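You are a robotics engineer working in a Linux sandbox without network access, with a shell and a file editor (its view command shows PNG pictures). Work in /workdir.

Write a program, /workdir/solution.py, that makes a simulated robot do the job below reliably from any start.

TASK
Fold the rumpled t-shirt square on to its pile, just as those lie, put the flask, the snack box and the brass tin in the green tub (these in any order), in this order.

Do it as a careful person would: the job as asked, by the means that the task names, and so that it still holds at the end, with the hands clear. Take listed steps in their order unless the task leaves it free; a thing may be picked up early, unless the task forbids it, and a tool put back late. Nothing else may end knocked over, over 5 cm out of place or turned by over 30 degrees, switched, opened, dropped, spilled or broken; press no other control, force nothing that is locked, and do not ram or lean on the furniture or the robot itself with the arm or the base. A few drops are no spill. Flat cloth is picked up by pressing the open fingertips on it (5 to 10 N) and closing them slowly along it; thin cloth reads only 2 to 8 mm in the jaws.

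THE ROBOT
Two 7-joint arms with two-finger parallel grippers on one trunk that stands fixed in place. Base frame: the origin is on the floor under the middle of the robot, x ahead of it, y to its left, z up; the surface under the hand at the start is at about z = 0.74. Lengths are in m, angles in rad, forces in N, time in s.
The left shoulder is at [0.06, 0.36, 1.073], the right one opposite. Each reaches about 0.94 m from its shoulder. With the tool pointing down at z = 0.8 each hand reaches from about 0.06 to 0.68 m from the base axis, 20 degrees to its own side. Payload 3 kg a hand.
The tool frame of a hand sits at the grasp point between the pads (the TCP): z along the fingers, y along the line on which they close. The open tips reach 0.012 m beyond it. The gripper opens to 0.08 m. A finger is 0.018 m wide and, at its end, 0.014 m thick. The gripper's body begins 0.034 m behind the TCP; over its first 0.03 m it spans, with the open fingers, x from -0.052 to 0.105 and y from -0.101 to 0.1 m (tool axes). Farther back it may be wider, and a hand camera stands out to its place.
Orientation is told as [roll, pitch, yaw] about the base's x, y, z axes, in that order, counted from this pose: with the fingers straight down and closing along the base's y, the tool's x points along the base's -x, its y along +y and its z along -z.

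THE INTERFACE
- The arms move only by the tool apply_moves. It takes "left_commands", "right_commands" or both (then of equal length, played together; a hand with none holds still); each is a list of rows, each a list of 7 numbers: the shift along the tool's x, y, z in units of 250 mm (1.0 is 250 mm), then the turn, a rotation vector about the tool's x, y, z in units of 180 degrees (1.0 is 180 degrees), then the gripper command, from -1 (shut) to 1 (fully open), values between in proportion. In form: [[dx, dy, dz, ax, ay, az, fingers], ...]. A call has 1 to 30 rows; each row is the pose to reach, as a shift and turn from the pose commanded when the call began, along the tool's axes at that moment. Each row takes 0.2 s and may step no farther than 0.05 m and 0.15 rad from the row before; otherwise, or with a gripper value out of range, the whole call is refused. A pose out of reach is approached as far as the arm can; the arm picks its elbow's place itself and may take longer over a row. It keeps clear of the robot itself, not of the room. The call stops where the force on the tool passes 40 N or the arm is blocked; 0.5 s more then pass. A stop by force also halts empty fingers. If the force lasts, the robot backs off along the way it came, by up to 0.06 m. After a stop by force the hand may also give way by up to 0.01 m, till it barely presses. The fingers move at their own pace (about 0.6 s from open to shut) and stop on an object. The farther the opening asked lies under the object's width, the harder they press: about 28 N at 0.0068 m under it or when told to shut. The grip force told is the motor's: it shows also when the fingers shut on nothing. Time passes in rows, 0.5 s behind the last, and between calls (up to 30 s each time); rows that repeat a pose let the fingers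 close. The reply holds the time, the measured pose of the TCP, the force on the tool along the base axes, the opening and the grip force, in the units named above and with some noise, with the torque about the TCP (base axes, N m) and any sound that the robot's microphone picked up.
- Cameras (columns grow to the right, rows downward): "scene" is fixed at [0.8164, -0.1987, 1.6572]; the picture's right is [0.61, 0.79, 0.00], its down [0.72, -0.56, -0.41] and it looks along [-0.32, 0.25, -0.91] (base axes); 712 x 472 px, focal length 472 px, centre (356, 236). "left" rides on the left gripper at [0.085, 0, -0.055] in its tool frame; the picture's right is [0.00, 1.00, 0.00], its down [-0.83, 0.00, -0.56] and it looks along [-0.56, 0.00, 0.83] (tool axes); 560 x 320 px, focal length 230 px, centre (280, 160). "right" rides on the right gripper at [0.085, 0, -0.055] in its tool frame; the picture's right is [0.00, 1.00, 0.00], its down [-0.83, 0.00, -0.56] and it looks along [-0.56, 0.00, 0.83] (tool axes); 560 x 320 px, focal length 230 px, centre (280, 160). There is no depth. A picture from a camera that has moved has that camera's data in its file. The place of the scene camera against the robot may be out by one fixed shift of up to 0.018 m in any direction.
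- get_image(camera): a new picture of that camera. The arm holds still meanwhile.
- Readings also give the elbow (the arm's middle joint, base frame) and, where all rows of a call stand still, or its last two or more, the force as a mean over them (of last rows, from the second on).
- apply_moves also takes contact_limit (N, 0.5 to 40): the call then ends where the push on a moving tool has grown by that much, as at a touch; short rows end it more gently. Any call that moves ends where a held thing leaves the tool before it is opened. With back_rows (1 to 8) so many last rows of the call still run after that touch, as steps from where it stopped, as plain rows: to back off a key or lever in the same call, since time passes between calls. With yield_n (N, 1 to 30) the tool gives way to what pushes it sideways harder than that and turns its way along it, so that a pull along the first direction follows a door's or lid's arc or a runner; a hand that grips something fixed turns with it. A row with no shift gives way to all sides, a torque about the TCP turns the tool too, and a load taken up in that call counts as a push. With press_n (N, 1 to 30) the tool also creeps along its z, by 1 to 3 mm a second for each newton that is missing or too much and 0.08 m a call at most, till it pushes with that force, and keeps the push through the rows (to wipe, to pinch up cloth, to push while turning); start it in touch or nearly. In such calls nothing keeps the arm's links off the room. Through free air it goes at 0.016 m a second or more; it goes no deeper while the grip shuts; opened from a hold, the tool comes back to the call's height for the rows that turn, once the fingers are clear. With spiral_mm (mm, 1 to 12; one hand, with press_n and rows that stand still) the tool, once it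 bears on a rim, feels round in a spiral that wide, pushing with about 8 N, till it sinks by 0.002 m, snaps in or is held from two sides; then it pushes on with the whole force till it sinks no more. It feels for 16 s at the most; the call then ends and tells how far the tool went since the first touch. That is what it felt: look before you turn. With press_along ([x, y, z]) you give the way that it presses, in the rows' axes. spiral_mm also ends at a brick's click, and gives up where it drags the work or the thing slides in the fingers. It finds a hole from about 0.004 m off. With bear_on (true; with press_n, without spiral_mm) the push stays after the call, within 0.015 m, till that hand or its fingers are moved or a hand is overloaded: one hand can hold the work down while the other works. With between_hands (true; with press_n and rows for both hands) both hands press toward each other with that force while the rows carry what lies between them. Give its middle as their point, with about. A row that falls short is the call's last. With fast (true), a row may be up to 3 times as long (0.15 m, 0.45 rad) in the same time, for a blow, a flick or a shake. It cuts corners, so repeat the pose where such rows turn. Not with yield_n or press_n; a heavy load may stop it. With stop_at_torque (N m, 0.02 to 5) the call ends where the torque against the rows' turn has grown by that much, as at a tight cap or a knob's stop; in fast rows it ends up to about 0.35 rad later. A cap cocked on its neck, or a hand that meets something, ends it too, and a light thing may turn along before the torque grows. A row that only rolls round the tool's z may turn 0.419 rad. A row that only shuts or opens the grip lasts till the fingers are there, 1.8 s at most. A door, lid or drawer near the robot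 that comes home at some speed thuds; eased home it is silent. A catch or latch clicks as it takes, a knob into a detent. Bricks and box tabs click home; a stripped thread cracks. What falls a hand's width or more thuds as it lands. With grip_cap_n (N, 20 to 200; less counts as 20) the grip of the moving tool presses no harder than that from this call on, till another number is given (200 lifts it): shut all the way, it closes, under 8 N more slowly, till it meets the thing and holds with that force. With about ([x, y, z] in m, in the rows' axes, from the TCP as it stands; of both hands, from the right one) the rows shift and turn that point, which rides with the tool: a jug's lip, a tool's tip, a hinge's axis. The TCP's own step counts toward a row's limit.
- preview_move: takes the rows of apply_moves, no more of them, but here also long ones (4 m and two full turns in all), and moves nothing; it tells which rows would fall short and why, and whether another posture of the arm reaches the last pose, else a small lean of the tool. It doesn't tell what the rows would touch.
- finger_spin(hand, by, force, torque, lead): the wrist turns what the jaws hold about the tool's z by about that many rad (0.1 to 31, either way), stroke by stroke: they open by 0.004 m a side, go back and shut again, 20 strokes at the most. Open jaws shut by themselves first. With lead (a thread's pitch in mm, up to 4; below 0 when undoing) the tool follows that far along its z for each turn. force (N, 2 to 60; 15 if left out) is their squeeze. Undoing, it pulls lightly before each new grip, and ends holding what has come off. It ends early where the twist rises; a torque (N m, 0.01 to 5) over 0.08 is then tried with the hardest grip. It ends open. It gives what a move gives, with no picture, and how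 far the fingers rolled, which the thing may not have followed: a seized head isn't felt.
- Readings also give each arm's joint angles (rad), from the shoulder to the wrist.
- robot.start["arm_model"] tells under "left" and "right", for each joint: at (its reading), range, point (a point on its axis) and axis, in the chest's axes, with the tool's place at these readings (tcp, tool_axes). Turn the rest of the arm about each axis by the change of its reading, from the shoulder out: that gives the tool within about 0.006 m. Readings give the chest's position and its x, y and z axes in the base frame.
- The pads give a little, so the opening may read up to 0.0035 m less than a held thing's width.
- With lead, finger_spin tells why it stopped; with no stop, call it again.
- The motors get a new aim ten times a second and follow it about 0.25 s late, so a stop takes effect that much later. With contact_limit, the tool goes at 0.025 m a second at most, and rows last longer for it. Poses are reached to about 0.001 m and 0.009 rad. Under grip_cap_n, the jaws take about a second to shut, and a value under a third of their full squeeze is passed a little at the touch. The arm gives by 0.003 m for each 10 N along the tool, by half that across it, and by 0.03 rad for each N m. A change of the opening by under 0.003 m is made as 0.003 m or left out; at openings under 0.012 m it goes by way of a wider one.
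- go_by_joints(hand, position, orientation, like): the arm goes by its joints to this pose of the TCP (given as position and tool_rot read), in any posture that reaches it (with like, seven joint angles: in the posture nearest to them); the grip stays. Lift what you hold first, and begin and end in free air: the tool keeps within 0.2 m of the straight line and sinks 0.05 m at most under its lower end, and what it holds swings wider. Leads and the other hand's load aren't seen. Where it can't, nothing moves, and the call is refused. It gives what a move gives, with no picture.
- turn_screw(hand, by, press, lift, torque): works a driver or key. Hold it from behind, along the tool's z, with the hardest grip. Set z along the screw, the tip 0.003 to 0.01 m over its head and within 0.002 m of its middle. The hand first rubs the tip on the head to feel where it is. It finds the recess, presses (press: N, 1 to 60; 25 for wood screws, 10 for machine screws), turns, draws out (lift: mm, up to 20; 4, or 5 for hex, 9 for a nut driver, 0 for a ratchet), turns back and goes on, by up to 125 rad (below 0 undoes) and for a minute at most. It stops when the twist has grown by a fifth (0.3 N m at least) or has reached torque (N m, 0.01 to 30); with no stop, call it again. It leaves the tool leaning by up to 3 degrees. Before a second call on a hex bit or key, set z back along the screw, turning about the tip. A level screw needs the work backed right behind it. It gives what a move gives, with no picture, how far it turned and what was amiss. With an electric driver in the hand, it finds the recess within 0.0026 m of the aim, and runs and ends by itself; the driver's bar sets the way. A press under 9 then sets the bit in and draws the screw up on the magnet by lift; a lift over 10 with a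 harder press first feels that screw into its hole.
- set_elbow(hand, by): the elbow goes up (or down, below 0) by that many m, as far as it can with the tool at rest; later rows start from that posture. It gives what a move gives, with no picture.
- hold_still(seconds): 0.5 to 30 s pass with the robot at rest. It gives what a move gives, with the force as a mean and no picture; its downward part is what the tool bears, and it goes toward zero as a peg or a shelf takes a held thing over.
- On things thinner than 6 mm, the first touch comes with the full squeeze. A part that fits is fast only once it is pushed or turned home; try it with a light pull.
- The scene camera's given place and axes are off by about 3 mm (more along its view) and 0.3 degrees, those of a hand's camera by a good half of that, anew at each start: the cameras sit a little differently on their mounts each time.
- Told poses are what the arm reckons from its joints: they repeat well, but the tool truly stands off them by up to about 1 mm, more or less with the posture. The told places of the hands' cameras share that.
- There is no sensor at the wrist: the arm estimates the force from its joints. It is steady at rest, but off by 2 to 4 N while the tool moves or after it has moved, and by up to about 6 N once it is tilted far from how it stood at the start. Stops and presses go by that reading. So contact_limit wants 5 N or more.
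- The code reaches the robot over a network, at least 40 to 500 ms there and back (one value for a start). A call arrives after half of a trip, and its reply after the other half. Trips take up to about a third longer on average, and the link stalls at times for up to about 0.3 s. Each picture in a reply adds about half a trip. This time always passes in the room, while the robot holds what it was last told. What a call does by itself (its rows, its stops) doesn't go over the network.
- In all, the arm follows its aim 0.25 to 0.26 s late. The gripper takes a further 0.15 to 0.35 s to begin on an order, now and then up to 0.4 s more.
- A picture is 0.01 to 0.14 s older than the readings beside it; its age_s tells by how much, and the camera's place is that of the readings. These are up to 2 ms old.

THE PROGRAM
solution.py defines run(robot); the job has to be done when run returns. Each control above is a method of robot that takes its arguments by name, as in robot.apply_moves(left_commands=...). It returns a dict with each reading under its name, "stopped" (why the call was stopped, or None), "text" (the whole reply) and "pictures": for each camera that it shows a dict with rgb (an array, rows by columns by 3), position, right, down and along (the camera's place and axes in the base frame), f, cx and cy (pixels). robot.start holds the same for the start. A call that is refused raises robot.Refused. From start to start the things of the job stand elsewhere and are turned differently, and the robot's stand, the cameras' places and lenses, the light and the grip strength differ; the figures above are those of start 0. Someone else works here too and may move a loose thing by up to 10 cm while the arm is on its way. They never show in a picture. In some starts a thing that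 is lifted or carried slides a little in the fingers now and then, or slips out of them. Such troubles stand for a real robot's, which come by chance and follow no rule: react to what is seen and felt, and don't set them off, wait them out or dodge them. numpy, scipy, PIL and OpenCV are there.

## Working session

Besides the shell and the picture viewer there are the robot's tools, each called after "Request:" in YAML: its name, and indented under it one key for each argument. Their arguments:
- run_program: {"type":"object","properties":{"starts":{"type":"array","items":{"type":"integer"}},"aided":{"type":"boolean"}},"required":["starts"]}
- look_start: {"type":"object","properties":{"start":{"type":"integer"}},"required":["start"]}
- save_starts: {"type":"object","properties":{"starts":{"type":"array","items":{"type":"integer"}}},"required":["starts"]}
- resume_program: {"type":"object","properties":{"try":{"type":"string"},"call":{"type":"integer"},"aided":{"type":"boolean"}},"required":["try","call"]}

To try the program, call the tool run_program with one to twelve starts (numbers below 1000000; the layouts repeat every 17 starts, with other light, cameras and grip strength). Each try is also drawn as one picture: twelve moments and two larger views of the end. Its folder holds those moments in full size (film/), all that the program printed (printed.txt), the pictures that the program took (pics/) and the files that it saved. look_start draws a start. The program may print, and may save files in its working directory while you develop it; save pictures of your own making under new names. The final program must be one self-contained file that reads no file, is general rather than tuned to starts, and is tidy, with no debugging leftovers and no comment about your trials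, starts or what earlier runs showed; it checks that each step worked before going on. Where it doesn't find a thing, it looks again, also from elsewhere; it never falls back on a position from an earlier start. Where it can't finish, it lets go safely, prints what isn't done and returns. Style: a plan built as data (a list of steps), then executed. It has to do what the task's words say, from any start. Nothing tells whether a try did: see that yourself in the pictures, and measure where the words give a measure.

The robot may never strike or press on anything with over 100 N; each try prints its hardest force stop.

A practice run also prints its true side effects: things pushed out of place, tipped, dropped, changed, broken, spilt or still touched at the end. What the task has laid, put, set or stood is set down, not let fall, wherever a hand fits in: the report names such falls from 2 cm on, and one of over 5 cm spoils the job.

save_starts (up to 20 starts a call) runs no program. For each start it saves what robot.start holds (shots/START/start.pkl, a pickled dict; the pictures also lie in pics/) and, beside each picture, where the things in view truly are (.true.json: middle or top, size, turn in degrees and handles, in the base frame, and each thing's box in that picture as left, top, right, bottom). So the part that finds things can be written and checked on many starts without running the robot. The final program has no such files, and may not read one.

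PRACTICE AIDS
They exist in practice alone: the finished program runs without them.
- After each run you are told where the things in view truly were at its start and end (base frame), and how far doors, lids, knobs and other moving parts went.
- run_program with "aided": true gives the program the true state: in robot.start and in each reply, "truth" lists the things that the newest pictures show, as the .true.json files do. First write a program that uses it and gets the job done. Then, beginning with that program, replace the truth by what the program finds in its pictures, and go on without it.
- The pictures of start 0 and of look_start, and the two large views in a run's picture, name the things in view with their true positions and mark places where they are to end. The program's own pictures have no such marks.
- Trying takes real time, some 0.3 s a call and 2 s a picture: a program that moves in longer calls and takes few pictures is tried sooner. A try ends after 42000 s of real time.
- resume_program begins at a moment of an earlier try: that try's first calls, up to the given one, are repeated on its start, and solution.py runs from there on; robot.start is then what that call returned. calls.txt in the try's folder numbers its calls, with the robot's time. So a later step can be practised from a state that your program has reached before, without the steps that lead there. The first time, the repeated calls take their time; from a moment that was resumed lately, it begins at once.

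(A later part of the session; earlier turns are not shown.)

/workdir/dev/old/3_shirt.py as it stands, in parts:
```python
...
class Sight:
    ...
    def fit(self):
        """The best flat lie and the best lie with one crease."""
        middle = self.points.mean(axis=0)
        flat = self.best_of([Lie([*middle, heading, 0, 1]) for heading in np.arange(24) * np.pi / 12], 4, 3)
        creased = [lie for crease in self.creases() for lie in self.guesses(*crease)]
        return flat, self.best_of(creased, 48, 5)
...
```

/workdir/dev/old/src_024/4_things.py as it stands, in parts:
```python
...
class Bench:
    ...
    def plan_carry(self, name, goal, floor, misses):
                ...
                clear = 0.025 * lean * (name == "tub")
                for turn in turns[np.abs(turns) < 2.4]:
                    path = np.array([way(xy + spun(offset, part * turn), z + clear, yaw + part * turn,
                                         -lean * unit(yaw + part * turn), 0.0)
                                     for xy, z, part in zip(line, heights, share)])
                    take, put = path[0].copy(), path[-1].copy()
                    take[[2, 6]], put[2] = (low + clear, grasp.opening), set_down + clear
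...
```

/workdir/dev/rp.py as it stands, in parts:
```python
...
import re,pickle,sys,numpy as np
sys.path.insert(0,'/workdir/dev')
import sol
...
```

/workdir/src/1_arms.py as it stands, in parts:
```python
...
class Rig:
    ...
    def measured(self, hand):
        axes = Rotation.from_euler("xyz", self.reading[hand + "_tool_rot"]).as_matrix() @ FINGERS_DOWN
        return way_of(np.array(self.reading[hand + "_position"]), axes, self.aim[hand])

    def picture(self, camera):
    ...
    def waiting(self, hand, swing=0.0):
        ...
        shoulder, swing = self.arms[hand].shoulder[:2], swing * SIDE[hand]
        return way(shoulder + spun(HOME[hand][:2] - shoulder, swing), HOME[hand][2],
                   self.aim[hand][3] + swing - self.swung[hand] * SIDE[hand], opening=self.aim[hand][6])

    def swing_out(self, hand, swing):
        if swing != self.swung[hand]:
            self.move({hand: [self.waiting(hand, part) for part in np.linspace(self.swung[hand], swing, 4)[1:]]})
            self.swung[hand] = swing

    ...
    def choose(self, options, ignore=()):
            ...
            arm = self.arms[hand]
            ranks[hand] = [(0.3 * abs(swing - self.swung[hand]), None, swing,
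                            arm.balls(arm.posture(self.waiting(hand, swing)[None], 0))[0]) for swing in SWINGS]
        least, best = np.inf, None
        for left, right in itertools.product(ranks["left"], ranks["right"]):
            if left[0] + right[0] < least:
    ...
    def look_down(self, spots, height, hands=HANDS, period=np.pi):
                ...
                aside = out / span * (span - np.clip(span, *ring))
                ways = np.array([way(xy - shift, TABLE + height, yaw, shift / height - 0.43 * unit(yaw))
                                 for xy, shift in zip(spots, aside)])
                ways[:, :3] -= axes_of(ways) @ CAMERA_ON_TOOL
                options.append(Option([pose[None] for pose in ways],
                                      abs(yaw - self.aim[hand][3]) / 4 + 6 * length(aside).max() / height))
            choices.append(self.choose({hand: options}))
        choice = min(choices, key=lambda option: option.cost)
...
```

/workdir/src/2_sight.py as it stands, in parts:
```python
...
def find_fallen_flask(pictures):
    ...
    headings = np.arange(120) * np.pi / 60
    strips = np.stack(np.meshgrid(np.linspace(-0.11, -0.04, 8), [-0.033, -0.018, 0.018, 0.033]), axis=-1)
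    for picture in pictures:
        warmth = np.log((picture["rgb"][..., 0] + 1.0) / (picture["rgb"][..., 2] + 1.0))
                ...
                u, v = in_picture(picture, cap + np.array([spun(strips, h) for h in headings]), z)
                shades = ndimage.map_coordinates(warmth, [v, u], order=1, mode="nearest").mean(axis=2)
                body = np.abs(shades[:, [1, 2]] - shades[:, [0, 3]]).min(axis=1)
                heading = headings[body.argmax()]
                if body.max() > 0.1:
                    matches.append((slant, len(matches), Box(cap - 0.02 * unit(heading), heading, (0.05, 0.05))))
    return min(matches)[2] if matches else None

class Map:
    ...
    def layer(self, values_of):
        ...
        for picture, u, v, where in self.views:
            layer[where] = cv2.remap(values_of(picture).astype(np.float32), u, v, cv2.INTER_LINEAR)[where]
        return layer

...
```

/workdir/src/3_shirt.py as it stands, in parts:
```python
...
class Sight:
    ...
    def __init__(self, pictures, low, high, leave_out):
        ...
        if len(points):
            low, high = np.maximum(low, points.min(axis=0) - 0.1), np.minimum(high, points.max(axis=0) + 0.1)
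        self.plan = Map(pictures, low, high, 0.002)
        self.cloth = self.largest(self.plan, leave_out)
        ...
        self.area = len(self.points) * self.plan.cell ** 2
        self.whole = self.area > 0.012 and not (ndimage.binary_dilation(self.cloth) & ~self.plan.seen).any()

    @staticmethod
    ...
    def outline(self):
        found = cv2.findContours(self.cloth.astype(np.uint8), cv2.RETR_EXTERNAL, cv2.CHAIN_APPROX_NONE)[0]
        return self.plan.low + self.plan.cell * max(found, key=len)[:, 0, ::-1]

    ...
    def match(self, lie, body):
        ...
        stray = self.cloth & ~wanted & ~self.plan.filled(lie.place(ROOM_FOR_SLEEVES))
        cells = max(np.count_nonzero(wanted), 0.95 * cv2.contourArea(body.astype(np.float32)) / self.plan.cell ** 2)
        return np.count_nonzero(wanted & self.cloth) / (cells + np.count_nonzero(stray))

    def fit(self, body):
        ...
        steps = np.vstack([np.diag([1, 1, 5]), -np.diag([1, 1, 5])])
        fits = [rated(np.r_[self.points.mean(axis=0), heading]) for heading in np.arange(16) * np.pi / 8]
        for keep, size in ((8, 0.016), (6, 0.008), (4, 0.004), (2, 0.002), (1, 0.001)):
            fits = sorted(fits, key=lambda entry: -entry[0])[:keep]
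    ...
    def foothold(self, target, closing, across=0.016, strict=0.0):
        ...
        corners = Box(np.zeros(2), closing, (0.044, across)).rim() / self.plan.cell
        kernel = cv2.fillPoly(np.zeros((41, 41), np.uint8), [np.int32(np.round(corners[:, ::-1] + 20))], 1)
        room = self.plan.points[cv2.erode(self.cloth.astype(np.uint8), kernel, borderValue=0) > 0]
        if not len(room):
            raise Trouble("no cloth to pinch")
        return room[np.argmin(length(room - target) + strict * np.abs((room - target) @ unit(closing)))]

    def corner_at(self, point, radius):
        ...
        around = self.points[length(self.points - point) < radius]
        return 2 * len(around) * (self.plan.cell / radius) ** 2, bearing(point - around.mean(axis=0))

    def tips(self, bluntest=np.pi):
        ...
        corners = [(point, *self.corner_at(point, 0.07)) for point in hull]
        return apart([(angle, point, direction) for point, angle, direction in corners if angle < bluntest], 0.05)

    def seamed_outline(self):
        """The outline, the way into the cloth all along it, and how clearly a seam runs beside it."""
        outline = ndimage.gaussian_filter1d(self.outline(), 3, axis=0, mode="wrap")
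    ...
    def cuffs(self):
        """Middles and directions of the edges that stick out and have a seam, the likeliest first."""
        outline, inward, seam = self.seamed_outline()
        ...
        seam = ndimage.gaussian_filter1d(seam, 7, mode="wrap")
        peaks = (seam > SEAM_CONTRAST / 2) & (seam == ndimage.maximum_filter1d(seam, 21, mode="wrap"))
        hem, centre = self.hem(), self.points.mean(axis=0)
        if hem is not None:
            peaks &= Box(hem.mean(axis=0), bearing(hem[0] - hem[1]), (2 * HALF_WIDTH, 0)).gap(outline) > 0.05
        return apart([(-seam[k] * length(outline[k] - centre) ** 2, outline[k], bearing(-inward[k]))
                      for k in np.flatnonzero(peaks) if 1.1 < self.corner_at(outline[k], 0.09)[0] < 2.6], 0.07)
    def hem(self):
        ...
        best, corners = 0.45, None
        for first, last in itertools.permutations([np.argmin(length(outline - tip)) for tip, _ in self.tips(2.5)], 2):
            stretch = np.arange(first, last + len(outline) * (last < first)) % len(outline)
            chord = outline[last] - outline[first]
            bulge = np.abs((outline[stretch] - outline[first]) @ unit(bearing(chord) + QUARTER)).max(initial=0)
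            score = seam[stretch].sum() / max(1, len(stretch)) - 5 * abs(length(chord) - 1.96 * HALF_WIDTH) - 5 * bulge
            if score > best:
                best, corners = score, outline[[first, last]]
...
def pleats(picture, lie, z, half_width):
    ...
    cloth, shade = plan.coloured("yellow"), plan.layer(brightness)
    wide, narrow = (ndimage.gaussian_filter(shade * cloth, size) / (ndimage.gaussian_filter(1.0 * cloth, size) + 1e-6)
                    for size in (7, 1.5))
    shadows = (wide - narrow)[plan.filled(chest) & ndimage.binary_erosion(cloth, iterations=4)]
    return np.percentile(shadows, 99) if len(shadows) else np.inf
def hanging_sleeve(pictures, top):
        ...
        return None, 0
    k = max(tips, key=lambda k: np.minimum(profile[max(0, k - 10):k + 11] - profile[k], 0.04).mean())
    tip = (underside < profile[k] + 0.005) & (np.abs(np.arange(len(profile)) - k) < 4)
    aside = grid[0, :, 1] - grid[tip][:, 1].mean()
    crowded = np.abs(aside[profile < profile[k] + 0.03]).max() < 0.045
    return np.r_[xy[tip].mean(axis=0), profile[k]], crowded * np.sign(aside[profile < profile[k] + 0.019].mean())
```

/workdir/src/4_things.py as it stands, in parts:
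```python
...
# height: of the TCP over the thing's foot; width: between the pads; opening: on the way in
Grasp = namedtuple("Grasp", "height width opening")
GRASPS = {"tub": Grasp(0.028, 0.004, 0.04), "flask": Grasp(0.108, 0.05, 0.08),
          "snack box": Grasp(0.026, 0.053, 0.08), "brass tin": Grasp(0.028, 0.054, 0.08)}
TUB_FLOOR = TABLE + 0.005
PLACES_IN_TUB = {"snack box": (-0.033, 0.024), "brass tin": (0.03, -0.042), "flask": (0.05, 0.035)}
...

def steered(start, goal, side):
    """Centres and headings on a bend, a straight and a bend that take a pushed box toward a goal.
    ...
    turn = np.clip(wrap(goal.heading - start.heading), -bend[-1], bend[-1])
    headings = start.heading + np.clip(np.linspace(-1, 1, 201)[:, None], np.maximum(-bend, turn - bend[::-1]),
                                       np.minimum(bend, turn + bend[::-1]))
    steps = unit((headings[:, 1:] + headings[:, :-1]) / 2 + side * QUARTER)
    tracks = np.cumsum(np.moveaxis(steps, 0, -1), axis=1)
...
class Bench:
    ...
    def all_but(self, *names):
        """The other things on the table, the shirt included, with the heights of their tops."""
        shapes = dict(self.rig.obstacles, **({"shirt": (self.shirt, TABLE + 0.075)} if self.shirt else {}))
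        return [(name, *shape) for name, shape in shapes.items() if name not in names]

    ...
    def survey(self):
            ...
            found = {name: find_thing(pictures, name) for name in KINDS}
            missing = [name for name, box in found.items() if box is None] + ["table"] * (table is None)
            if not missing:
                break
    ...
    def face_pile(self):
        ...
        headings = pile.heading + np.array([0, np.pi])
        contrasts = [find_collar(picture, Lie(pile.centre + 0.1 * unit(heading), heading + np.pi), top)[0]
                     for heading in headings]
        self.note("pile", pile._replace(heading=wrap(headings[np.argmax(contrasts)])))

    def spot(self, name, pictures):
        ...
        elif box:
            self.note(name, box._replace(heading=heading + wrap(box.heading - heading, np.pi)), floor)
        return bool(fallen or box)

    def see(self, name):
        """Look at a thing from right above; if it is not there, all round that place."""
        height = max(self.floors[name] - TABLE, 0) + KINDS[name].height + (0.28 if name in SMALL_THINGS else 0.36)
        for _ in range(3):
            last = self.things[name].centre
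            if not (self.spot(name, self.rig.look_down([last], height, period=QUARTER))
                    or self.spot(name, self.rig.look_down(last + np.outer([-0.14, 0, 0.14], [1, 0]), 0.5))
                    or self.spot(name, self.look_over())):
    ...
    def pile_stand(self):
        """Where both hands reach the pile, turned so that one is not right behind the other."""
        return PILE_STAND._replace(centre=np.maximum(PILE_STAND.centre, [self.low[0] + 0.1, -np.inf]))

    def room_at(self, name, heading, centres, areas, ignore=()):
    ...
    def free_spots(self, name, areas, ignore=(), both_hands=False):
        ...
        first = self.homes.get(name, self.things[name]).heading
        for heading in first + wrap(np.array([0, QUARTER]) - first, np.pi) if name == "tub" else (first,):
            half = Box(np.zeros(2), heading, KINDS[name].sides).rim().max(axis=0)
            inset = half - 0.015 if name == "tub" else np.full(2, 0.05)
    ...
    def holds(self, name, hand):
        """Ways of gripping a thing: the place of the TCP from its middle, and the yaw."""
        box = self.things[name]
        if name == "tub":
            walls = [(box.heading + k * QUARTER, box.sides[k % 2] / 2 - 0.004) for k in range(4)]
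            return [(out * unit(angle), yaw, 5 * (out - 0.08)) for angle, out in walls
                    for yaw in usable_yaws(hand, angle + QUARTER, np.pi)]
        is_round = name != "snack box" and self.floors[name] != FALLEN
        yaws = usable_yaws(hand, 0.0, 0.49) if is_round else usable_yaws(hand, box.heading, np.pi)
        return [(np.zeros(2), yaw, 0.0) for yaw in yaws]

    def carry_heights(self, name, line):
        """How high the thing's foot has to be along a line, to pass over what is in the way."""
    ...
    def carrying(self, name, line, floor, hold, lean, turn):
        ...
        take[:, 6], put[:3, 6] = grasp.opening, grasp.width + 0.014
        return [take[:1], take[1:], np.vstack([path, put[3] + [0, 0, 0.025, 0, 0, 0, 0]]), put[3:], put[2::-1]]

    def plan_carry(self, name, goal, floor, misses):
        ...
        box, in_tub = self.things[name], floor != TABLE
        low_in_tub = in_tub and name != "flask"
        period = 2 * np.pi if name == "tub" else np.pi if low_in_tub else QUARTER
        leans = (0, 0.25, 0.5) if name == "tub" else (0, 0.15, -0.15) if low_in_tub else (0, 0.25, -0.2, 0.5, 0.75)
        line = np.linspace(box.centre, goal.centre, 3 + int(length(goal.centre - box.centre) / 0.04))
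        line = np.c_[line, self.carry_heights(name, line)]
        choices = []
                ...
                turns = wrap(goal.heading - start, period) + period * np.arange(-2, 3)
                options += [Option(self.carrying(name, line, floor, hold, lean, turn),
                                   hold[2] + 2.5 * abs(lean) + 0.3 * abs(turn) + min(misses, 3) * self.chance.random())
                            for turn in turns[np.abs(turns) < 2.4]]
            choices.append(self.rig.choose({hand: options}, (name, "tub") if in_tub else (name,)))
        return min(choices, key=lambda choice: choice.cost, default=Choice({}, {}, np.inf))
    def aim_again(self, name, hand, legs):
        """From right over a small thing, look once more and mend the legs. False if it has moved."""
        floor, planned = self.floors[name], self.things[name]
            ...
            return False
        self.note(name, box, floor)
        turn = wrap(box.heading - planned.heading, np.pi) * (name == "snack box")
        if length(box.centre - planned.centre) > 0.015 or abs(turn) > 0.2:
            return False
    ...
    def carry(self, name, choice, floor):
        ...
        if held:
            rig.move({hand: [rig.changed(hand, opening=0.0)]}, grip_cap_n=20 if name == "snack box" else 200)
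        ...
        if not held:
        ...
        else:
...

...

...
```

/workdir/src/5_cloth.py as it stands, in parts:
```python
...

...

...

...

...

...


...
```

```bash
cd /workdir; cat > /tmp/ed3.py <<'E'
import sys; sys.path.insert(0,'/workdir/dev')
from ed import edit
edit('1_arms.py',
('''        axes = Rotation.from_euler("xyz", self.reading[hand + "_tool_rot"]).as_matrix() @ FINGERS_DOWN
        return way_of(np.array(self.reading[hand + "_position"]), axes, self.aim[hand])
''','''        turn = Rotation.from_euler("xyz", self.reading[hand + "_tool_rot"])
        position = np.array(self.reading[hand + "_position"])
        return way_of(position, turn.as_matrix() @ FINGERS_DOWN, self.aim[hand])
'''),
('''        return way(shoulder + spun(HOME[hand][:2] - shoulder, swing), HOME[hand][2],
                   self.aim[hand][3] + swing - self.swung[hand] * SIDE[hand], opening=self.aim[hand][6])
''','''        xy = shoulder + spun(HOME[hand][:2] - shoulder, swing)
        yaw = self.aim[hand][3] + swing - self.swung[hand] * SIDE[hand]
        return way(xy, HOME[hand][2], yaw, opening=self.aim[hand][6])
'''),
('''            self.move({hand: [self.waiting(hand, part) for part in np.linspace(self.swung[hand], swing, 4)[1:]]})
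''','''            parts = np.linspace(self.swung[hand], swing, 4)[1:]
            self.move({hand: [self.waiting(hand, part) for part in parts]})
'''),
('''            ranks[hand] = [(0.3 * abs(swing - self.swung[hand]), None, swing,
                            arm.balls(arm.posture(self.waiting(hand, swing)[None], 0))[0]) for swing in SWINGS]
''','''            ranks[hand] = [(0.3 * abs(swing - self.swung[hand]), None, swing,
                            arm.balls(arm.posture(self.waiting(hand, swing)[None], 0))[0])
                           for swing in SWINGS]
'''),
('''                ways = np.array([way(xy - shift, TABLE + height, yaw, shift / height - 0.43 * unit(yaw))
                                 for xy, shift in zip(spots, aside)])
''','''                tilts = aside / height - 0.43 * unit(yaw)
                ways = np.array([way(xy, TABLE + height, yaw, tilt)
                                 for xy, tilt in zip(spots - aside, tilts)])
'''),
('''                options.append(Option([pose[None] for pose in ways],
                                      abs(yaw - self.aim[hand][3]) / 4 + 6 * length(aside).max() / height))
''','''                cost = abs(yaw - self.aim[hand][3]) / 4 + 6 * length(aside).max() / height
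                options.append(Option([pose[None] for pose in ways], cost))
'''))
edit('2_sight.py',
('''    strips = np.stack(np.meshgrid(np.linspace(-0.11, -0.04, 8), [-0.033, -0.018, 0.018, 0.033]), axis=-1)
''','''    strips = np.dstack(np.meshgrid(np.linspace(-0.11, -0.04, 8), [-0.033, -0.018, 0.018, 0.033]))
'''),
('''                shades = ndimage.map_coordinates(warmth, [v, u], order=1, mode="nearest").mean(axis=2)
''','''                shades = ndimage.map_coordinates(warmth, [v, u], order=1, mode="nearest").mean(2)
'''),
('''                    matches.append((slant, len(matches), Box(cap - 0.02 * unit(heading), heading, (0.05, 0.05))))
''','''                    shoulder = Box(cap - 0.02 * unit(heading), heading, KINDS["flask"].sides)
                    matches.append((slant, len(matches), shoulder))
'''),
('''            layer[where] = cv2.remap(values_of(picture).astype(np.float32), u, v, cv2.INTER_LINEAR)[where]
''','''            values = values_of(picture).astype(np.float32)
            layer[where] = cv2.remap(values, u, v, cv2.INTER_LINEAR)[where]
'''))
edit('3_shirt.py',
('''            low, high = np.maximum(low, points.min(axis=0) - 0.1), np.minimum(high, points.max(axis=0) + 0.1)
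''','''            low = np.maximum(low, points.min(axis=0) - 0.1)
            high = np.minimum(high, points.max(axis=0) + 0.1)
'''),
('''        self.whole = self.area > 0.012 and not (ndimage.binary_dilation(self.cloth) & ~self.plan.seen).any()
''','''        cut_off = (ndimage.binary_dilation(self.cloth) & ~self.plan.seen).any()
        self.whole = self.area > 0.012 and not cut_off
'''),
('''        found = cv2.findContours(self.cloth.astype(np.uint8), cv2.RETR_EXTERNAL, cv2.CHAIN_APPROX_NONE)[0]
''','''        cloth = self.cloth.astype(np.uint8)
        found = cv2.findContours(cloth, cv2.RETR_EXTERNAL, cv2.CHAIN_APPROX_NONE)[0]
'''),
('''        cells = max(np.count_nonzero(wanted), 0.95 * cv2.contourArea(body.astype(np.float32)) / self.plan.cell ** 2)
''','''        area = cv2.contourArea(body.astype(np.float32))
        cells = max(np.count_nonzero(wanted), 0.95 * area / self.plan.cell ** 2)
'''),
('''        fits = [rated(np.r_[self.points.mean(axis=0), heading]) for heading in np.arange(16) * np.pi / 8]
''','''        middle = self.points.mean(axis=0)
        fits = [rated(np.r_[middle, heading]) for heading in np.arange(16) * np.pi / 8]
'''),
('''        kernel = cv2.fillPoly(np.zeros((41, 41), np.uint8), [np.int32(np.round(corners[:, ::-1] + 20))], 1)
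''','''        kernel = np.zeros((41, 41), np.uint8)
        cv2.fillPoly(kernel, [np.int32(np.round(corners[:, ::-1] + 20))], 1)
'''),
('''        return room[np.argmin(length(room - target) + strict * np.abs((room - target) @ unit(closing)))]
''','''        shifts = room - target
        return room[np.argmin(length(shifts) + strict * np.abs(shifts @ unit(closing)))]
'''),
('''        return 2 * len(around) * (self.plan.cell / radius) ** 2, bearing(point - around.mean(axis=0))
''','''        angle = 2 * len(around) * (self.plan.cell / radius) ** 2
        return angle, bearing(point - around.mean(axis=0))
'''),
('''        return apart([(angle, point, direction) for point, angle, direction in corners if angle < bluntest], 0.05)
''','''        return apart([(angle, point, direction) for point, angle, direction in corners
                      if angle < bluntest], 0.05)
'''),
('"""The outline, the way into the cloth all along it, and how clearly a seam runs beside it."""','"""The outline, the way into the cloth along it, and how clearly a seam runs beside it."""'),
('"""Middles and directions of the edges that stick out and have a seam, the likeliest first."""','"""Middles and directions of edges that stick out and have a seam, the likeliest first."""'),
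('''        peaks = (seam > SEAM_CONTRAST / 2) & (seam == ndimage.maximum_filter1d(seam, 21, mode="wrap"))
''','''        peaks = seam == ndimage.maximum_filter1d(seam, 21, mode="wrap")
        peaks &= seam > SEAM_CONTRAST / 2
'''),
('''            peaks &= Box(hem.mean(axis=0), bearing(hem[0] - hem[1]), (2 * HALF_WIDTH, 0)).gap(outline) > 0.05
''','''            edge = Box(hem.mean(axis=0), bearing(hem[0] - hem[1]), (2 * HALF_WIDTH, 0))
            peaks &= edge.gap(outline) > 0.05
'''),
('''        for first, last in itertools.permutations([np.argmin(length(outline - tip)) for tip, _ in self.tips(2.5)], 2):
''','''        ends = [np.argmin(length(outline - tip)) for tip, _ in self.tips(2.5)]
        for first, last in itertools.permutations(ends, 2):
'''),
('''            bulge = np.abs((outline[stretch] - outline[first]) @ unit(bearing(chord) + QUARTER)).max(initial=0)
            score = seam[stretch].sum() / max(1, len(stretch)) - 5 * abs(length(chord) - 1.96 * HALF_WIDTH) - 5 * bulge
''','''            aside = (outline[stretch] - outline[first]) @ unit(bearing(chord) + QUARTER)
            misfit = abs(length(chord) - 1.96 * HALF_WIDTH) + np.abs(aside).max(initial=0)
            score = seam[stretch].sum() / max(1, len(stretch)) - 5 * misfit
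'''),
('''    wide, narrow = (ndimage.gaussian_filter(shade * cloth, size) / (ndimage.gaussian_filter(1.0 * cloth, size) + 1e-6)
                    for size in (7, 1.5))
''','''    wide, narrow = (ndimage.gaussian_filter(shade * cloth, size)
                    / (ndimage.gaussian_filter(1.0 * cloth, size) + 1e-6) for size in (7, 1.5))
'''),
('''    k = max(tips, key=lambda k: np.minimum(profile[max(0, k - 10):k + 11] - profile[k], 0.04).mean())
''','''    rises = [np.minimum(profile[max(0, k - 10):k + 11] - profile[k], 0.04).mean() for k in tips]
    k = tips[np.argmax(rises)]
'''),
('''    return np.r_[xy[tip].mean(axis=0), profile[k]], crowded * np.sign(aside[profile < profile[k] + 0.019].mean())
''','''    side = np.sign(aside[profile < profile[k] + 0.019].mean())
    return np.r_[xy[tip].mean(axis=0), profile[k]], crowded * side
'''))
edit('4_things.py',
('''    headings = start.heading + np.clip(np.linspace(-1, 1, 201)[:, None], np.maximum(-bend, turn - bend[::-1]),
                                       np.minimum(bend, turn + bend[::-1]))
''','''    least, most = np.maximum(-bend, turn - bend[::-1]), np.minimum(bend, turn + bend[::-1])
    headings = start.heading + np.clip(np.linspace(-1, 1, 201)[:, None], least, most)
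'''),
('''        shapes = dict(self.rig.obstacles, **({"shirt": (self.shirt, TABLE + 0.075)} if self.shirt else {}))
''','''        shapes = dict(self.rig.obstacles)
        if self.shirt:
            shapes["shirt"] = (self.shirt, TABLE + 0.075)
'''),
('''            missing = [name for name, box in found.items() if box is None] + ["table"] * (table is None)
''','''            missing = [name for name, shape in dict(found, table=table).items() if shape is None]
'''),
('''        contrasts = [find_collar(picture, Lie(pile.centre + 0.1 * unit(heading), heading + np.pi), top)[0]
                     for heading in headings]
''','''        lies = [lie_on(pile._replace(heading=heading)) for heading in headings]
        contrasts = [find_collar(picture, lie, top)[0] for lie in lies]
'''),
('''def steered(start''','''def lie_on(pile):
    """How a shirt lies on the pile."""
    return Lie(pile.centre + 0.1 * unit(pile.heading), pile.heading + np.pi)


def steered(start'''),
('''            self.note(name, box._replace(heading=heading + wrap(box.heading - heading, np.pi)), floor)
''','''            heading += wrap(box.heading - heading, np.pi)
            self.note(name, box._replace(heading=heading), floor)
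'''),
('''        height = max(self.floors[name] - TABLE, 0) + KINDS[name].height + (0.28 if name in SMALL_THINGS else 0.36)
''','''        top = max(self.floors[name] - TABLE, 0) + KINDS[name].height
        height = top + (0.28 if name in SMALL_THINGS else 0.36)
'''),
('''            last = self.things[name].centre
''','''            last = self.things[name].centre
            around = last + np.outer([-0.14, 0, 0.14], [1, 0])
'''),
('self.rig.look_down(last + np.outer([-0.14, 0, 0.14], [1, 0]), 0.5))','self.rig.look_down(around, 0.5))'),
('''        return PILE_STAND._replace(centre=np.maximum(PILE_STAND.centre, [self.low[0] + 0.1, -np.inf]))
''','''        x, y = PILE_STAND.centre
        return PILE_STAND._replace(centre=np.array([max(x, self.low[0] + 0.1), y]))
'''),
('''        for heading in first + wrap(np.array([0, QUARTER]) - first, np.pi) if name == "tub" else (first,):
''','''        squared = first + wrap(np.array([0, QUARTER]) - first, np.pi)
        for heading in squared if name == "tub" else [first]:
'''),
('''        return [take[:1], take[1:], np.vstack([path, put[3] + [0, 0, 0.025, 0, 0, 0, 0]]), put[3:], put[2::-1]]
''','''        across = np.vstack([path, put[3] + [0, 0, 0.025, 0, 0, 0, 0]])
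        return [take[:1], take[1:], across, put[3:], put[2::-1]]
'''),
('''        low_in_tub = in_tub and name != "flask"
        period = 2 * np.pi if name == "tub" else np.pi if low_in_tub else QUARTER
        leans = (0, 0.25, 0.5) if name == "tub" else (0, 0.15, -0.15) if low_in_tub else (0, 0.25, -0.2, 0.5, 0.75)
        line = np.linspace(box.centre, goal.centre, 3 + int(length(goal.centre - box.centre) / 0.04))
''','''        if name == "tub":
            period, leans = 2 * np.pi, (0, 0.25, 0.5)
        elif in_tub and name != "flask":
            period, leans = np.pi, (0, 0.15, -0.15)
        else:
            period, leans = QUARTER, (0, 0.25, -0.2, 0.5, 0.75)
        count = 3 + int(length(goal.centre - box.centre) / 0.04)
        line = np.linspace(box.centre, goal.centre, count)
'''),
('''                options += [Option(self.carrying(name, line, floor, hold, lean, turn),
                                   hold[2] + 2.5 * abs(lean) + 0.3 * abs(turn) + min(misses, 3) * self.chance.random())
                            for turn in turns[np.abs(turns) < 2.4]]
''','''                for turn in turns[np.abs(turns) < 2.4]:
                    cost = hold[2] + 2.5 * abs(lean) + 0.3 * abs(turn)
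                    cost += min(misses, 3) * self.chance.random()
                    options.append(Option(self.carrying(name, line, floor, hold, lean, turn), cost))
'''),
('"""From right over a small thing, look once more and mend the legs. False if it has moved."""','"""From right over a small thing, look again and mend the legs. False if it has moved."""'),
('''            rig.move({hand: [rig.changed(hand, opening=0.0)]}, grip_cap_n=20 if name == "snack box" else 200)
''','''            rig.move({hand: [rig.changed(hand, opening=0.0)]}, grip_cap_n=grasp.squeeze)
'''),
('legs[0][0]]}, grip_cap_n=200)','legs[0][0]]},\n                     grip_cap_n=FULL_GRIP)'),
('''legs[3][0][:3])]}, grip_cap_n=200)''','''legs[3][0][:3])]}, grip_cap_n=FULL_GRIP)'''),
(('Grasp = namedtuple','TUB_FLOOR'),'''Grasp = namedtuple("Grasp", "height width opening squeeze")
FULL_GRIP, LIGHT_GRIP = 200, 20
GRASPS = {"tub": Grasp(0.028, 0.004, 0.04, FULL_GRIP),
          "flask": Grasp(0.108, 0.05, WIDE_OPEN, FULL_GRIP),
          "snack box": Grasp(0.026, 0.053, WIDE_OPEN, LIGHT_GRIP),
          "brass tin": Grasp(0.028, 0.054, WIDE_OPEN, FULL_GRIP)}
'''),
('''        box = Box(rig.aim[hand][:2] + spun(box.centre - take[:2], turn), box.heading + turn, box.sides)
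''','''        centre = rig.aim[hand][:2] + spun(box.centre - take[:2], turn)
'''),
('''        self.note(name, box, floor)
        return arrived
''','''        self.note(name, Box(centre, box.heading + turn, box.sides), floor)
        return arrived
'''),
('''            rig.move({hand: [rig.changed(hand, (0, 0, set_down - rig.aim[hand][2]))]}, contact_limit=6)
''','''            down = rig.changed(hand, (0, 0, set_down - rig.aim[hand][2]))
            rig.move({hand: [down]}, contact_limit=6)
'''),
('''                _, relay = self.first_carry(name, self.free_spots(name, [], both_hands=True), TABLE, misses)
''','''                spots = self.free_spots(name, [], both_hands=True)
                _, relay = self.first_carry(name, spots, TABLE, misses)
'''),
('''            if length(self.see(name).centre - goal.centre) < tolerance and arrived and self.floors[name] != FALLEN:
''','''            miss = length(self.see(name).centre - goal.centre)
            if arrived and miss < tolerance and self.floors[name] != FALLEN:
'''),
('''            return self.room_at(name, self.things[name].heading, self.things[name].centre[None], areas)[0]
''','''            box = self.things[name]
            return self.room_at(name, box.heading, box.centre[None], areas)[0]
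'''),
('''        waiting, troubles = [name for name in SMALL_THINGS if room(name, kept_clear) < 0.01] + ["tub"], {}
''','''        waiting = [name for name in SMALL_THINGS if room(name, kept_clear) < 0.01] + ["tub"]
        troubles = {}
'''),
('''                try:
                    self.bring(name, partial(self.free_spots, name, busy if name == "tub" else kept_clear))
''','''                areas = busy if name == "tub" else kept_clear
                try:
                    self.bring(name, partial(self.free_spots, name, areas))
'''),
('''            return [Box(tub.centre + spun(PLACES_IN_TUB[name], tub.heading), tub.heading + QUARTER, KINDS[name].sides)]
''','''            centre = tub.centre + spun(PLACES_IN_TUB[name], tub.heading)
            return [Box(centre, tub.heading + QUARTER, KINDS[name].sides)]
'''),
('''            if length(goal.centre - pile.centre) < tolerance and abs(wrap(goal.heading - pile.heading)) < 0.2:
''','''            askew = abs(wrap(goal.heading - pile.heading))
            if length(goal.centre - pile.centre) < tolerance and askew < 0.2:
'''),
('''            self.note("pile", end._replace(centre=end.centre + (rig.aim[hand] - legs[3][-1])[:2]), self.floors["pile"])
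''','''            shortfall = (legs[3][-1] - rig.aim[hand])[:2]
            self.note("pile", end._replace(centre=end.centre - shortfall), self.floors["pile"])
'''),
('"""As long a push toward the goal as a hand makes with ease, and where that leaves the pile."""','"""The longest push toward the goal that a hand makes with ease, and where it ends."""'),
('''            behind = pile.sides[side % 2] / 2 + np.r_[0.035, 0.035, np.full(count - 1, 0.01), 0.035, 0.035]
            xy = centres[rows] - behind[:, None] * unit(normals).T
''','''            ahead = unit(normals).T
            gaps = np.r_[0.035, 0.035, np.full(count - 1, 0.01), 0.035, 0.035]
            xy = centres[rows] - (pile.sides[side % 2] / 2 + gaps[:, None]) * ahead
'''),
('''                    ways = tips_at(xy, heights, yaw + normals - normals[0], lean * unit(normals).T, WIDE_OPEN)
''','''                    ways = tips_at(xy, heights, yaw + normals - normals[0], lean * ahead, WIDE_OPEN)
'''),
('''                    options.append(Option([ways[:1], ways[1:2], ways[2:3], ways[3:-2], ways[-2:]],
                                          (8 + 16 * loaded) * (0.25 - lean) + 2 * camera_over_shirt))
''','''                    cost = (8 + 16 * loaded) * (0.25 - lean) + 2 * camera_over_shirt
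                    options.append(Option(np.split(ways, [1, 2, 3, -2]), cost))
'''))
edit('5_cloth.py',
('"""Ways of the shut hand: tilted further where its reach needs that, and clear of the table."""','"""Ways of the shut hand: clear of the table, and tilted further where its reach ends."""'),
('''        ways[..., 2] = np.maximum(ways[..., 2], TABLE + 0.012 - (axes_of(ways)[..., 2, :] @ HAND_CORNERS.T).min(axis=-1))
''','''        lowest_corner = (axes_of(ways)[..., 2, :] @ HAND_CORNERS.T).min(axis=-1)
        ways[..., 2] = np.maximum(ways[..., 2], TABLE + 0.012 - lowest_corner)
'''),
('''        away = [track[-1] + [*(ahead * unit(lay.forward) + part * homeward), up, 0]
                for ahead, up, part in ((0.02, 0.004, 0), (0.04, 0.03, 0), (0.04, 0.06, 0), (0, 0.19, 1))]
''','''        leaving = ((0.02, 0.004, 0), (0.04, 0.03, 0), (0.04, 0.06, 0), (0, 0.19, 1))
        away = [track[-1] + [*(ahead * unit(lay.forward) + part * homeward), up, 0]
                for ahead, up, part in leaving]
'''),
('''        tilt = -RELEASE_LEAN * rows[:, 3:] * unit(lay.forward) - splay * np.sign(along) * unit(lay.axis)
''','''        tilt = -RELEASE_LEAN * rows[:, 3:] * unit(lay.forward)
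        tilt -= splay * np.sign(along) * unit(lay.axis)
'''),
(('        xy = (1 - share) * middle + share','        return options\n'),'''        xy = (1 - share) * middle + share * lay.track[0][:2]
        xy += radius * unit(outward - (1 - share[:, 0]) * swing).T
        risen = np.minimum(1, lay.upright + 1.2 * share[1:, 0])
        height = np.r_[grip.pinch.height + 0.037, lay.track[0][2] * risen]
        steps = np.array([0.07, 0.022, 0.011, 0.005, 0]) + grip.pinch.height
        turns, leaning, options = share[:, 0] * turn, np.minimum(1, 3 * share), []
        for skew, pitch, splay in itertools.product(skews, PITCHES, SPLAYS):
            for yaw in usable_yaws(hand, grip.closing + skew - QUARTER, np.pi):
                down = tips_at(grip.xy, steps, yaw, pitch * unit(yaw), grip.pinch.opening)
                tilt = (leaning * splay * unit(grip.inward + turns).T
                        + (1 - leaning) * pitch * unit(yaw + turns).T)
                up = self.carried(hand, xy, height, yaw + turns, tilt)
                laying = self.laying(hand, lay, grip.along, yaw + turn, splay)
                cost = 3 * abs(skew) + 2 * abs(pitch) + splay + 0.05 * abs(yaw)
                options.append(Option([down[:1], down[1:], up, *laying], cost))
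'''),
('RELEASE_LEAN = 0.4\n','PITCHES = (0, 0.15, -0.15, 0.3, -0.3, -0.55)\nSPLAYS = (0, 0.15, 0.3, 0.45)\nRELEASE_LEAN = 0.4\n'),
('''"""The best choice of hands and postures for the grips. A single grip is the right hand's."""''','''"""The best hands and postures for the grips. A single grip is the right hand's."""'''),
('''            return self.rig.choose({"right": self.options("right", grips[0], middle, 0.0, lay, skews)})
''','''            options = self.options("right", grips[0], middle, 0.0, lay, skews)
            return self.rig.choose({"right": options})
'''),
('''                choices.append(self.rig.choose({hand: self.options(hand, grip, middle, last - first, lay, skews)
                                                for hand, grip in held.items()}))
''','''                options = {hand: self.options(hand, grip, middle, last - first, lay, skews)
                           for hand, grip in held.items()}
                choices.append(self.rig.choose(options))
'''),
('''"""Of candidates given as cost, grips and lay: the best one's choice and lay, or two Nones."""''','''"""Of candidates (cost, grips, lay): the best one's choice and lay, or two Nones."""'''),
('''                rig.move({hand: [rig.changed(hand, opening=pinch.opening + 0.008 * attempt)] for hand in empty})
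''','''                wider = pinch.opening + 0.008 * attempt
                rig.move({hand: [rig.changed(hand, opening=wider)] for hand in empty})
'''),
('''        if not (rig.move({hand: ways for hand, (ways, _) in layings.items()}, step=pace) and self.holding(layings)):
''','''        arrived = rig.move({hand: ways for hand, (ways, _) in layings.items()}, step=pace)
        if not (arrived and self.holding(layings)):
'''),
('''        return self.lift(choice, pinch) and self.lay({hand: legs[3:] for hand, legs in choice.legs.items()}, pace)
''','''        layings = {hand: legs[3:] for hand, legs in choice.legs.items()}
        return self.lift(choice, pinch) and self.lay(layings, pace)
'''),
('''            rig.move({hand: [self.carried(hand, rig.aim[hand][:2] + shift, np.float64(0.09), rig.aim[hand][3],
                                          rig.aim[hand][4:6].clip(-0.3, 0.3))] for hand in hands})
''','''            rig.move({hand: [self.carried(hand, pose[:2] + shift, np.float64(0.09), pose[3],
                                          pose[4:6].clip(-0.3, 0.3))]
                      for hand, pose in rig.aim.items() if hand in hands})
'''),
('''        steps += [(0, 0, 0.001), (0, 0.036, 0.003), (0, 0.038, 0.017)] if crowded else [(0, 0, 0.016)]
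''','''        sweep = [(0, 0, 0.001), (0, 0.036, 0.003), (0, 0.038, 0.017)]
        steps += sweep if crowded else [(0, 0, 0.016)]
'''),
('''        choice = rig.choose({"left": [Option([views, self.catching(top - [0, 0, 0.44], tilt), *laying], 8 * (1.9 - tilt))
                                      for tilt in (1.9, 1.75, 1.6, 1.45)]})
''','''        expected = top - [0, 0, 0.44]
        options = [Option([views, self.catching(expected, tilt), *laying], 8 * (1.9 - tilt))
                   for tilt in (1.9, 1.75, 1.6, 1.45)]
        choice = rig.choose({"left": options})
'''),
('''        for offsets, height in (([0.0], np.clip(1.45 * max(sides), 0.35, 0.44)), ([-0.14, 0.14], 0.5)):
''','''        close = np.clip(1.45 * max(sides), 0.35, 0.44)
        for offsets, height in (([0.0], close), ([-0.14, 0.14], 0.5)):
'''),
('''            self.bench.shirt = Box(np.mean([lay.track[1][:2], lay.track[-1][:2]], axis=0), 0.0, (0.3, 0.3))
''','''            middle = np.mean([lay.track[1][:2], lay.track[-1][:2]], axis=0)
            self.bench.shirt = Box(middle, 0.0, (0.3, 0.3))
'''),
('''            span = np.clip(length(self.rig.aim["left"][:3] - self.rig.aim["right"][:3]) - 0.01, 0.2, 0.5)
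            if "left" not in hands:
                self.rig.go_home(["left"])
            self.cloth.lay({hand: self.cloth.laying(hand, lay, SIDE[hand] * span / 2, self.rig.aim[hand][3], 0.15)
                            for hand in hands}, 0.04)
''','''            aim = self.rig.aim
            half = np.clip(length(aim["left"][:3] - aim["right"][:3]) - 0.01, 0.2, 0.5) / 2
            if "left" not in hands:
                self.rig.go_home(["left"])
            layings = {hand: self.cloth.laying(hand, lay, SIDE[hand] * half, aim[hand][3], 0.15)
                       for hand in hands}
            self.cloth.lay(layings, 0.04)
'''),
('''        return self.spread_by(corners, [bearing(corners[0] - corners[1]) + QUARTER] * 2, LENGTH - 0.01, turn_over)
''','''        closing = bearing(corners[0] - corners[1]) + QUARTER
        return self.spread_by(corners, [closing, closing], LENGTH - 0.01, turn_over)
'''),
('''"""Lift the flat shirt by its middle line and lay it down doubled, the collar's half on top."""''','''"""Lift the flat shirt by its middle line and lay it doubled, the collar's half on top."""'''),
('''        ends = [self.sight.foothold(lie.place([side * (HALF_WIDTH - 0.011), CREASE]), lie.heading, 0.022, 6)
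                for side in (1, -1)]
''','''        marks = [lie.place([side * (HALF_WIDTH - 0.011), CREASE]) for side in (1, -1)]
        ends = [self.sight.foothold(mark, lie.heading, 0.022, 6) for mark in marks]
'''),
('''            track = [(x, y - short, height, laid) for short, height, laid in (
                (0.3, 0.25, 0), (0.32, 0.22, 0), (0.14, 0.06, 0.5), (0.08, 0.03, 0.8), (FLAT_PINCH.opening / 2, 0.015, 1))]
''','''            track = [(x, y - short, height, laid) for short, height, laid in DOUBLING]
'''),
('''                if match > DOUBLED_ENOUGH and self.face_up(lie) and pleats(self.close_up, lie, TABLE, 0.11) < limit:
''','''                if (match > DOUBLED_ENOUGH and self.face_up(lie)
                        and pleats(self.close_up, lie, TABLE, 0.11) < limit):
'''),
(('            lie, match = self.sight.fit(FLAT)\n','    def fold_onto_pile'),'''            moves.append(self.next_move(moves[-1]))

    def next_move(self, last):
        """Make the most telling move that the shirt's state allows, and tell which it was."""
        lie, match = self.sight.fit(FLAT)
        if match > FLAT_ENOUGH:
            front = self.face_up(lie)
            if front and self.double(front):
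                return "double"
            hem = lie.place([[HALF_WIDTH, LENGTH], [-HALF_WIDTH, LENGTH]])
            if self.spread_by_hem(hem, not front):
                return "hem"
        elif last != "hem":
            hem = self.sight.hem()
            if hem is not None and any(self.spread_by_hem(hem, over) for over in (False, True)):
                return "hem"
            if last == "hang" and self.spread_by_sleeves():
                return "sleeves"
        self.hang_and_spread()
        return "hang"

'''),
('''        collar, free = pile.heading, 2 * SIDE_FOLD - DEEP_PINCH.opening / 2
        middle = lie.place([0, CREASE / 2])
''','''        middle, closing = lie.place([0, CREASE / 2]), lie.heading + QUARTER
'''),
(('            ends = [self.sight.foothold(lie.place([side * (SIDE_FOLD - FOLD_ROLL)','        choice, _ = self.prepare(candidates)\n        if not choice or not'),'''            marks = [lie.place([side * (SIDE_FOLD - FOLD_ROLL), down]) for down in (0.048, CREASE)]
            ends = [self.sight.foothold(mark, closing, 0.024, 6) for mark in marks]
            grips = [Grip(xy, lie.heading + np.pi * k, closing, DEEP_PINCH,
                          (middle - xy) @ unit(lie.heading)) for k, xy in enumerate(ends)]
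            forward = pile.heading + side * QUARTER
            track = [(*(pile.centre - (SIDE_FOLD + past) * unit(forward)), top - TABLE + up, laid)
                     for past, up, laid in FOLDING]
            candidates.append((0.0, grips, Lay(pile.heading, forward, 0.9, track)))
'''),
('MOST_MOVES = 17\n','''MOST_MOVES = 17
# rows of: how far the hands are short of where the crease is to lie, height, how far laid
DOUBLING = ((0.3, 0.25, 0), (0.32, 0.22, 0), (0.14, 0.06, 0.5), (0.08, 0.03, 0.8),
            (FLAT_PINCH.opening / 2, 0.015, 1))
# the cloth between the hands and the first fold on the pile
FREE = 2 * SIDE_FOLD - DEEP_PINCH.opening / 2
# rows of: how far the hands are past that fold, height over the pile, how far laid
FOLDING = ((-0.21, 0.35, 0), (-0.21, 0.34, 0), (FREE - 0.081, 0.075, -0.3),
           (FREE - 0.041, 0.06, -0.3), (0.03, FREE - 0.021, 0), (-0.005, FREE - 0.013, 0.3),
           (0.045 - FREE, 0.05, 1), (-FREE, 0.022, 1))
'''),
('''        lie = Lie(pile.centre + 0.1 * unit(pile.heading), pile.heading + np.pi)
        contrast, neck = find_collar(picture, lie, FOLDED_TOP)
''','''        lie = lie_on(pile)
        contrast, neck = find_collar(picture, lie, FOLDED_TOP)
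'''),
('''        lay = Lay(QUARTER, np.pi, 0.9, [(x + 0.08, 0.17, 0.42, 0), (x + 0.08, 0.17, 0.25, 0), (x, 0.17, 0.03, 1)])
        choice, _ = self.prepare([(0.0, [Grip(xy, QUARTER, QUARTER, pinch, -0.001)], lay) for xy in spots], SKEWS)
''','''        track = [(x + 0.08, 0.17, 0.42, 0), (x + 0.08, 0.17, 0.25, 0), (x, 0.17, 0.03, 1)]
        lay = Lay(QUARTER, np.pi, 0.9, track)
        candidates = [(0.0, [Grip(xy, QUARTER, QUARTER, pinch, -0.001)], lay) for xy in spots]
        choice, _ = self.prepare(candidates, SKEWS)
'''))
E
python3 /tmp/ed3.py && python3 dev/wrapl.py | cut -c1-130 | grep -v '^$'
```

```text
            commands = {hand + "_commands": self.commands(hand, ways)
                        for hand, ways in parts.items()}
        return [(cost[k], options[index[k]].legs, joints[k], track[k].astype(np.float32))
                for k in order]
        return Choice({hand: best[hand][1] for hand in options},
                      {hand: best[hand][2] for hand in HANDS}, least)
DOUBLED = both_halves([[0, 0], [0.048, -0.01], [0.1, 0.012], [HALF_WIDTH, 0.012],
                       [HALF_WIDTH, CREASE]])
        shades = np.array([self.plan.sample(shade, outline + depth * inward)
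                           for depth in np.arange(2, 24) / 1000])
                      for k in np.flatnonzero(peaks)
                      if 1.1 < self.corner_at(outline[k], 0.09)[0] < 2.6], 0.07)
                *(Box(centre, heading, (0.28, 0.24))
                  for centre, heading in zip(centres[::3], headings[::3]))]
            fits = ((centres > self.low + inset)
                    & (centres < self.high - inset - [0.05, 0])).all(axis=1)
        rig.move({hand: [rig.changed(hand, legs[4][-1][:3] - legs[3][0][:3])]},
                 grip_cap_n=FULL_GRIP)
                lacks = {hand: 8 + 4 * attempt - abs(rig.force(hand)[2] - idle[hand])
                         for hand in empty}
                rig.move({hand: [rig.changed(hand, (0, 0, -0.00035 * lack))]
                          for hand, lack in lacks.items()})
        rig.move({hand: [rig.changed(hand, opening=away[0, 6])]
                  for hand, (_, away) in layings.items()})
                             CATCH_BEARING, tilt * unit(CATCH_BEARING), 0.042)
                         for back, aside, up in steps])
        grips = [Grip(self.sight.foothold(tip, direction), direction + np.pi, direction,
                      CORNER_PINCH, -0.22)
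            grips = [Grip(xy, axis + np.pi * (1 - k), closing, CORNER_PINCH,
                          sense * span * (0.5 - k))
        outlines = [on_plane(picture, outline, FOLDED_TOP)
                    for outline in whole_blobs(picture, "yellow")]
```

Request:
save_starts:
  starts: [179,168,153,160,165]

```text
shots/179: start.pkl, pics/000_scene.true.json, pics/000_right.true.json, pics/000_left.true.json
shots/168: start.pkl, pics/000_scene.true.json, pics/000_right.true.json, pics/000_left.true.json
shots/153: start.pkl, pics/000_scene.true.json, pics/000_right.true.json, pics/000_left.true.json
shots/160: start.pkl, pics/000_scene.true.json, pics/000_right.true.json, pics/000_left.true.json
shots/165: start.pkl, pics/000_scene.true.json, pics/000_right.true.json, pics/000_left.true.json
```

```bash
cd /workdir; python3 dev/wrapl.py w >/dev/null; ./build.sh final; awk 'length>100' solution.py | wc -l; cat dev/old/src_027/[0-9]*.py > /tmp/old_sol.py
cat > dev/replay.py <<'E'
"""replay.py FILE RUN OUT : run a program against the recorded replies of a try, and list its calls"""
import sys,pickle,importlib.util,numpy as np,os
f,run,out=sys.argv[1:4]
spec=importlib.util.spec_from_file_location('m',f); m=importlib.util.module_from_spec(spec); spec.loader.exec_module(m)
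R=[]
with open(f'/workdir/runs/{run}/readings.pk','rb') as h:
    while 1:
        try: R.append(pickle.load(h))
        except EOFError: break
kinds=['pic' if ' PIC ' in l else 'J' if ' J |' in l else 'mv' for l in open(f'/workdir/runs/{run}/log.txt') if l[0].isdigit() and 'REFUSED' not in l]
class End(BaseException): pass
class Rb:
    class Refused(Exception): pass
    start=pickle.load(open(f'/workdir/shots/{int(run.split("start")[1])}/start.pkl','rb')); n=0; k=0; calls=[]
    def chk(s,kind,kw):
        if len(s.calls)>=len(kinds) or kinds[len(s.calls)]!=kind: raise End
        s.calls.append((kind,kw))
    def get_image(s,camera):
        s.chk('pic',{'c':camera}); s.n+=1
        return {'pictures':{camera:pickle.load(open(f'/workdir/runs/{run}/p{s.n:03d}.pkl','rb'))[0]}}
    def apply_moves(s,**kw): s.chk('mv',kw); s.k+=1; return R[s.k-1]
    def go_by_joints(s,**kw): s.chk('J',kw); s.k+=1; return R[s.k-1]
r=Rb()
if os.environ.get('FORCE'):
    p=m.pleats; st=[]
    def pl(pic,lie,z,hw):
        if hw<.1 and not st: st.append(1); return 9
        return p(pic,lie,z,hw)
    m.pleats=pl
try: m.run(r)
except End: pass
print(f,run,len(r.calls),'of',len(kinds)); pickle.dump(r.calls,open(out,'wb'))
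E
cat > /tmp/cmp.py <<'E'
import pickle,sys,numpy as np
a,b=[pickle.load(open(f,'rb')) for f in sys.argv[1:3]]; worst=0
for i,((k,x),(l,y)) in enumerate(zip(a,b)):
    assert k==l and x.keys()==y.keys(),(i,k,l,x.keys(),y.keys())
    for key in x:
        if isinstance(x[key],str): assert x[key]==y[key]
        else:
            assert np.shape(x[key])==np.shape(y[key]),(i,key); worst=max(worst,np.abs(np.array(x[key])-y[key]).max())
print('same',len(a),len(b),worst)
E
export OMP_NUM_THREADS=1 OPENBLAS_NUM_THREADS=1
for r in 027_start153 026_start160; do (python3 dev/replay.py /tmp/old_sol.py $r /tmp/a.pk & python3 dev/replay.py solution.py $r /tmp/b.pk; wait); python3 /tmp/cmp.py /tmp/a.pk /tmp/b.pk; done; for r in 027_start179 027_start168; do (FORCE=1 python3 dev/replay.py /tmp/old_sol.py $r /tmp/a.pk & FORCE=1 python3 dev/replay.py solution.py $r /tmp/b.pk; wait); python3 /tmp/cmp.py /tmp/a.pk /tmp/b.pk; done
```

```text
0
solution.py 027_start153 370 of 370
/tmp/old_sol.py 027_start153 370 of 370
same 370 370 0
solution.py 026_start160 46 of 499
/tmp/old_sol.py 026_start160 46 of 499
same 46 46 0
/tmp/old_sol.py 027_start179 192 of 495
solution.py 027_start179 192 of 495
same 192 192 0
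/tmp/old_sol.py 027_start168 610 of 721
solution.py 027_start168 610 of 721
same 610 610 0
```

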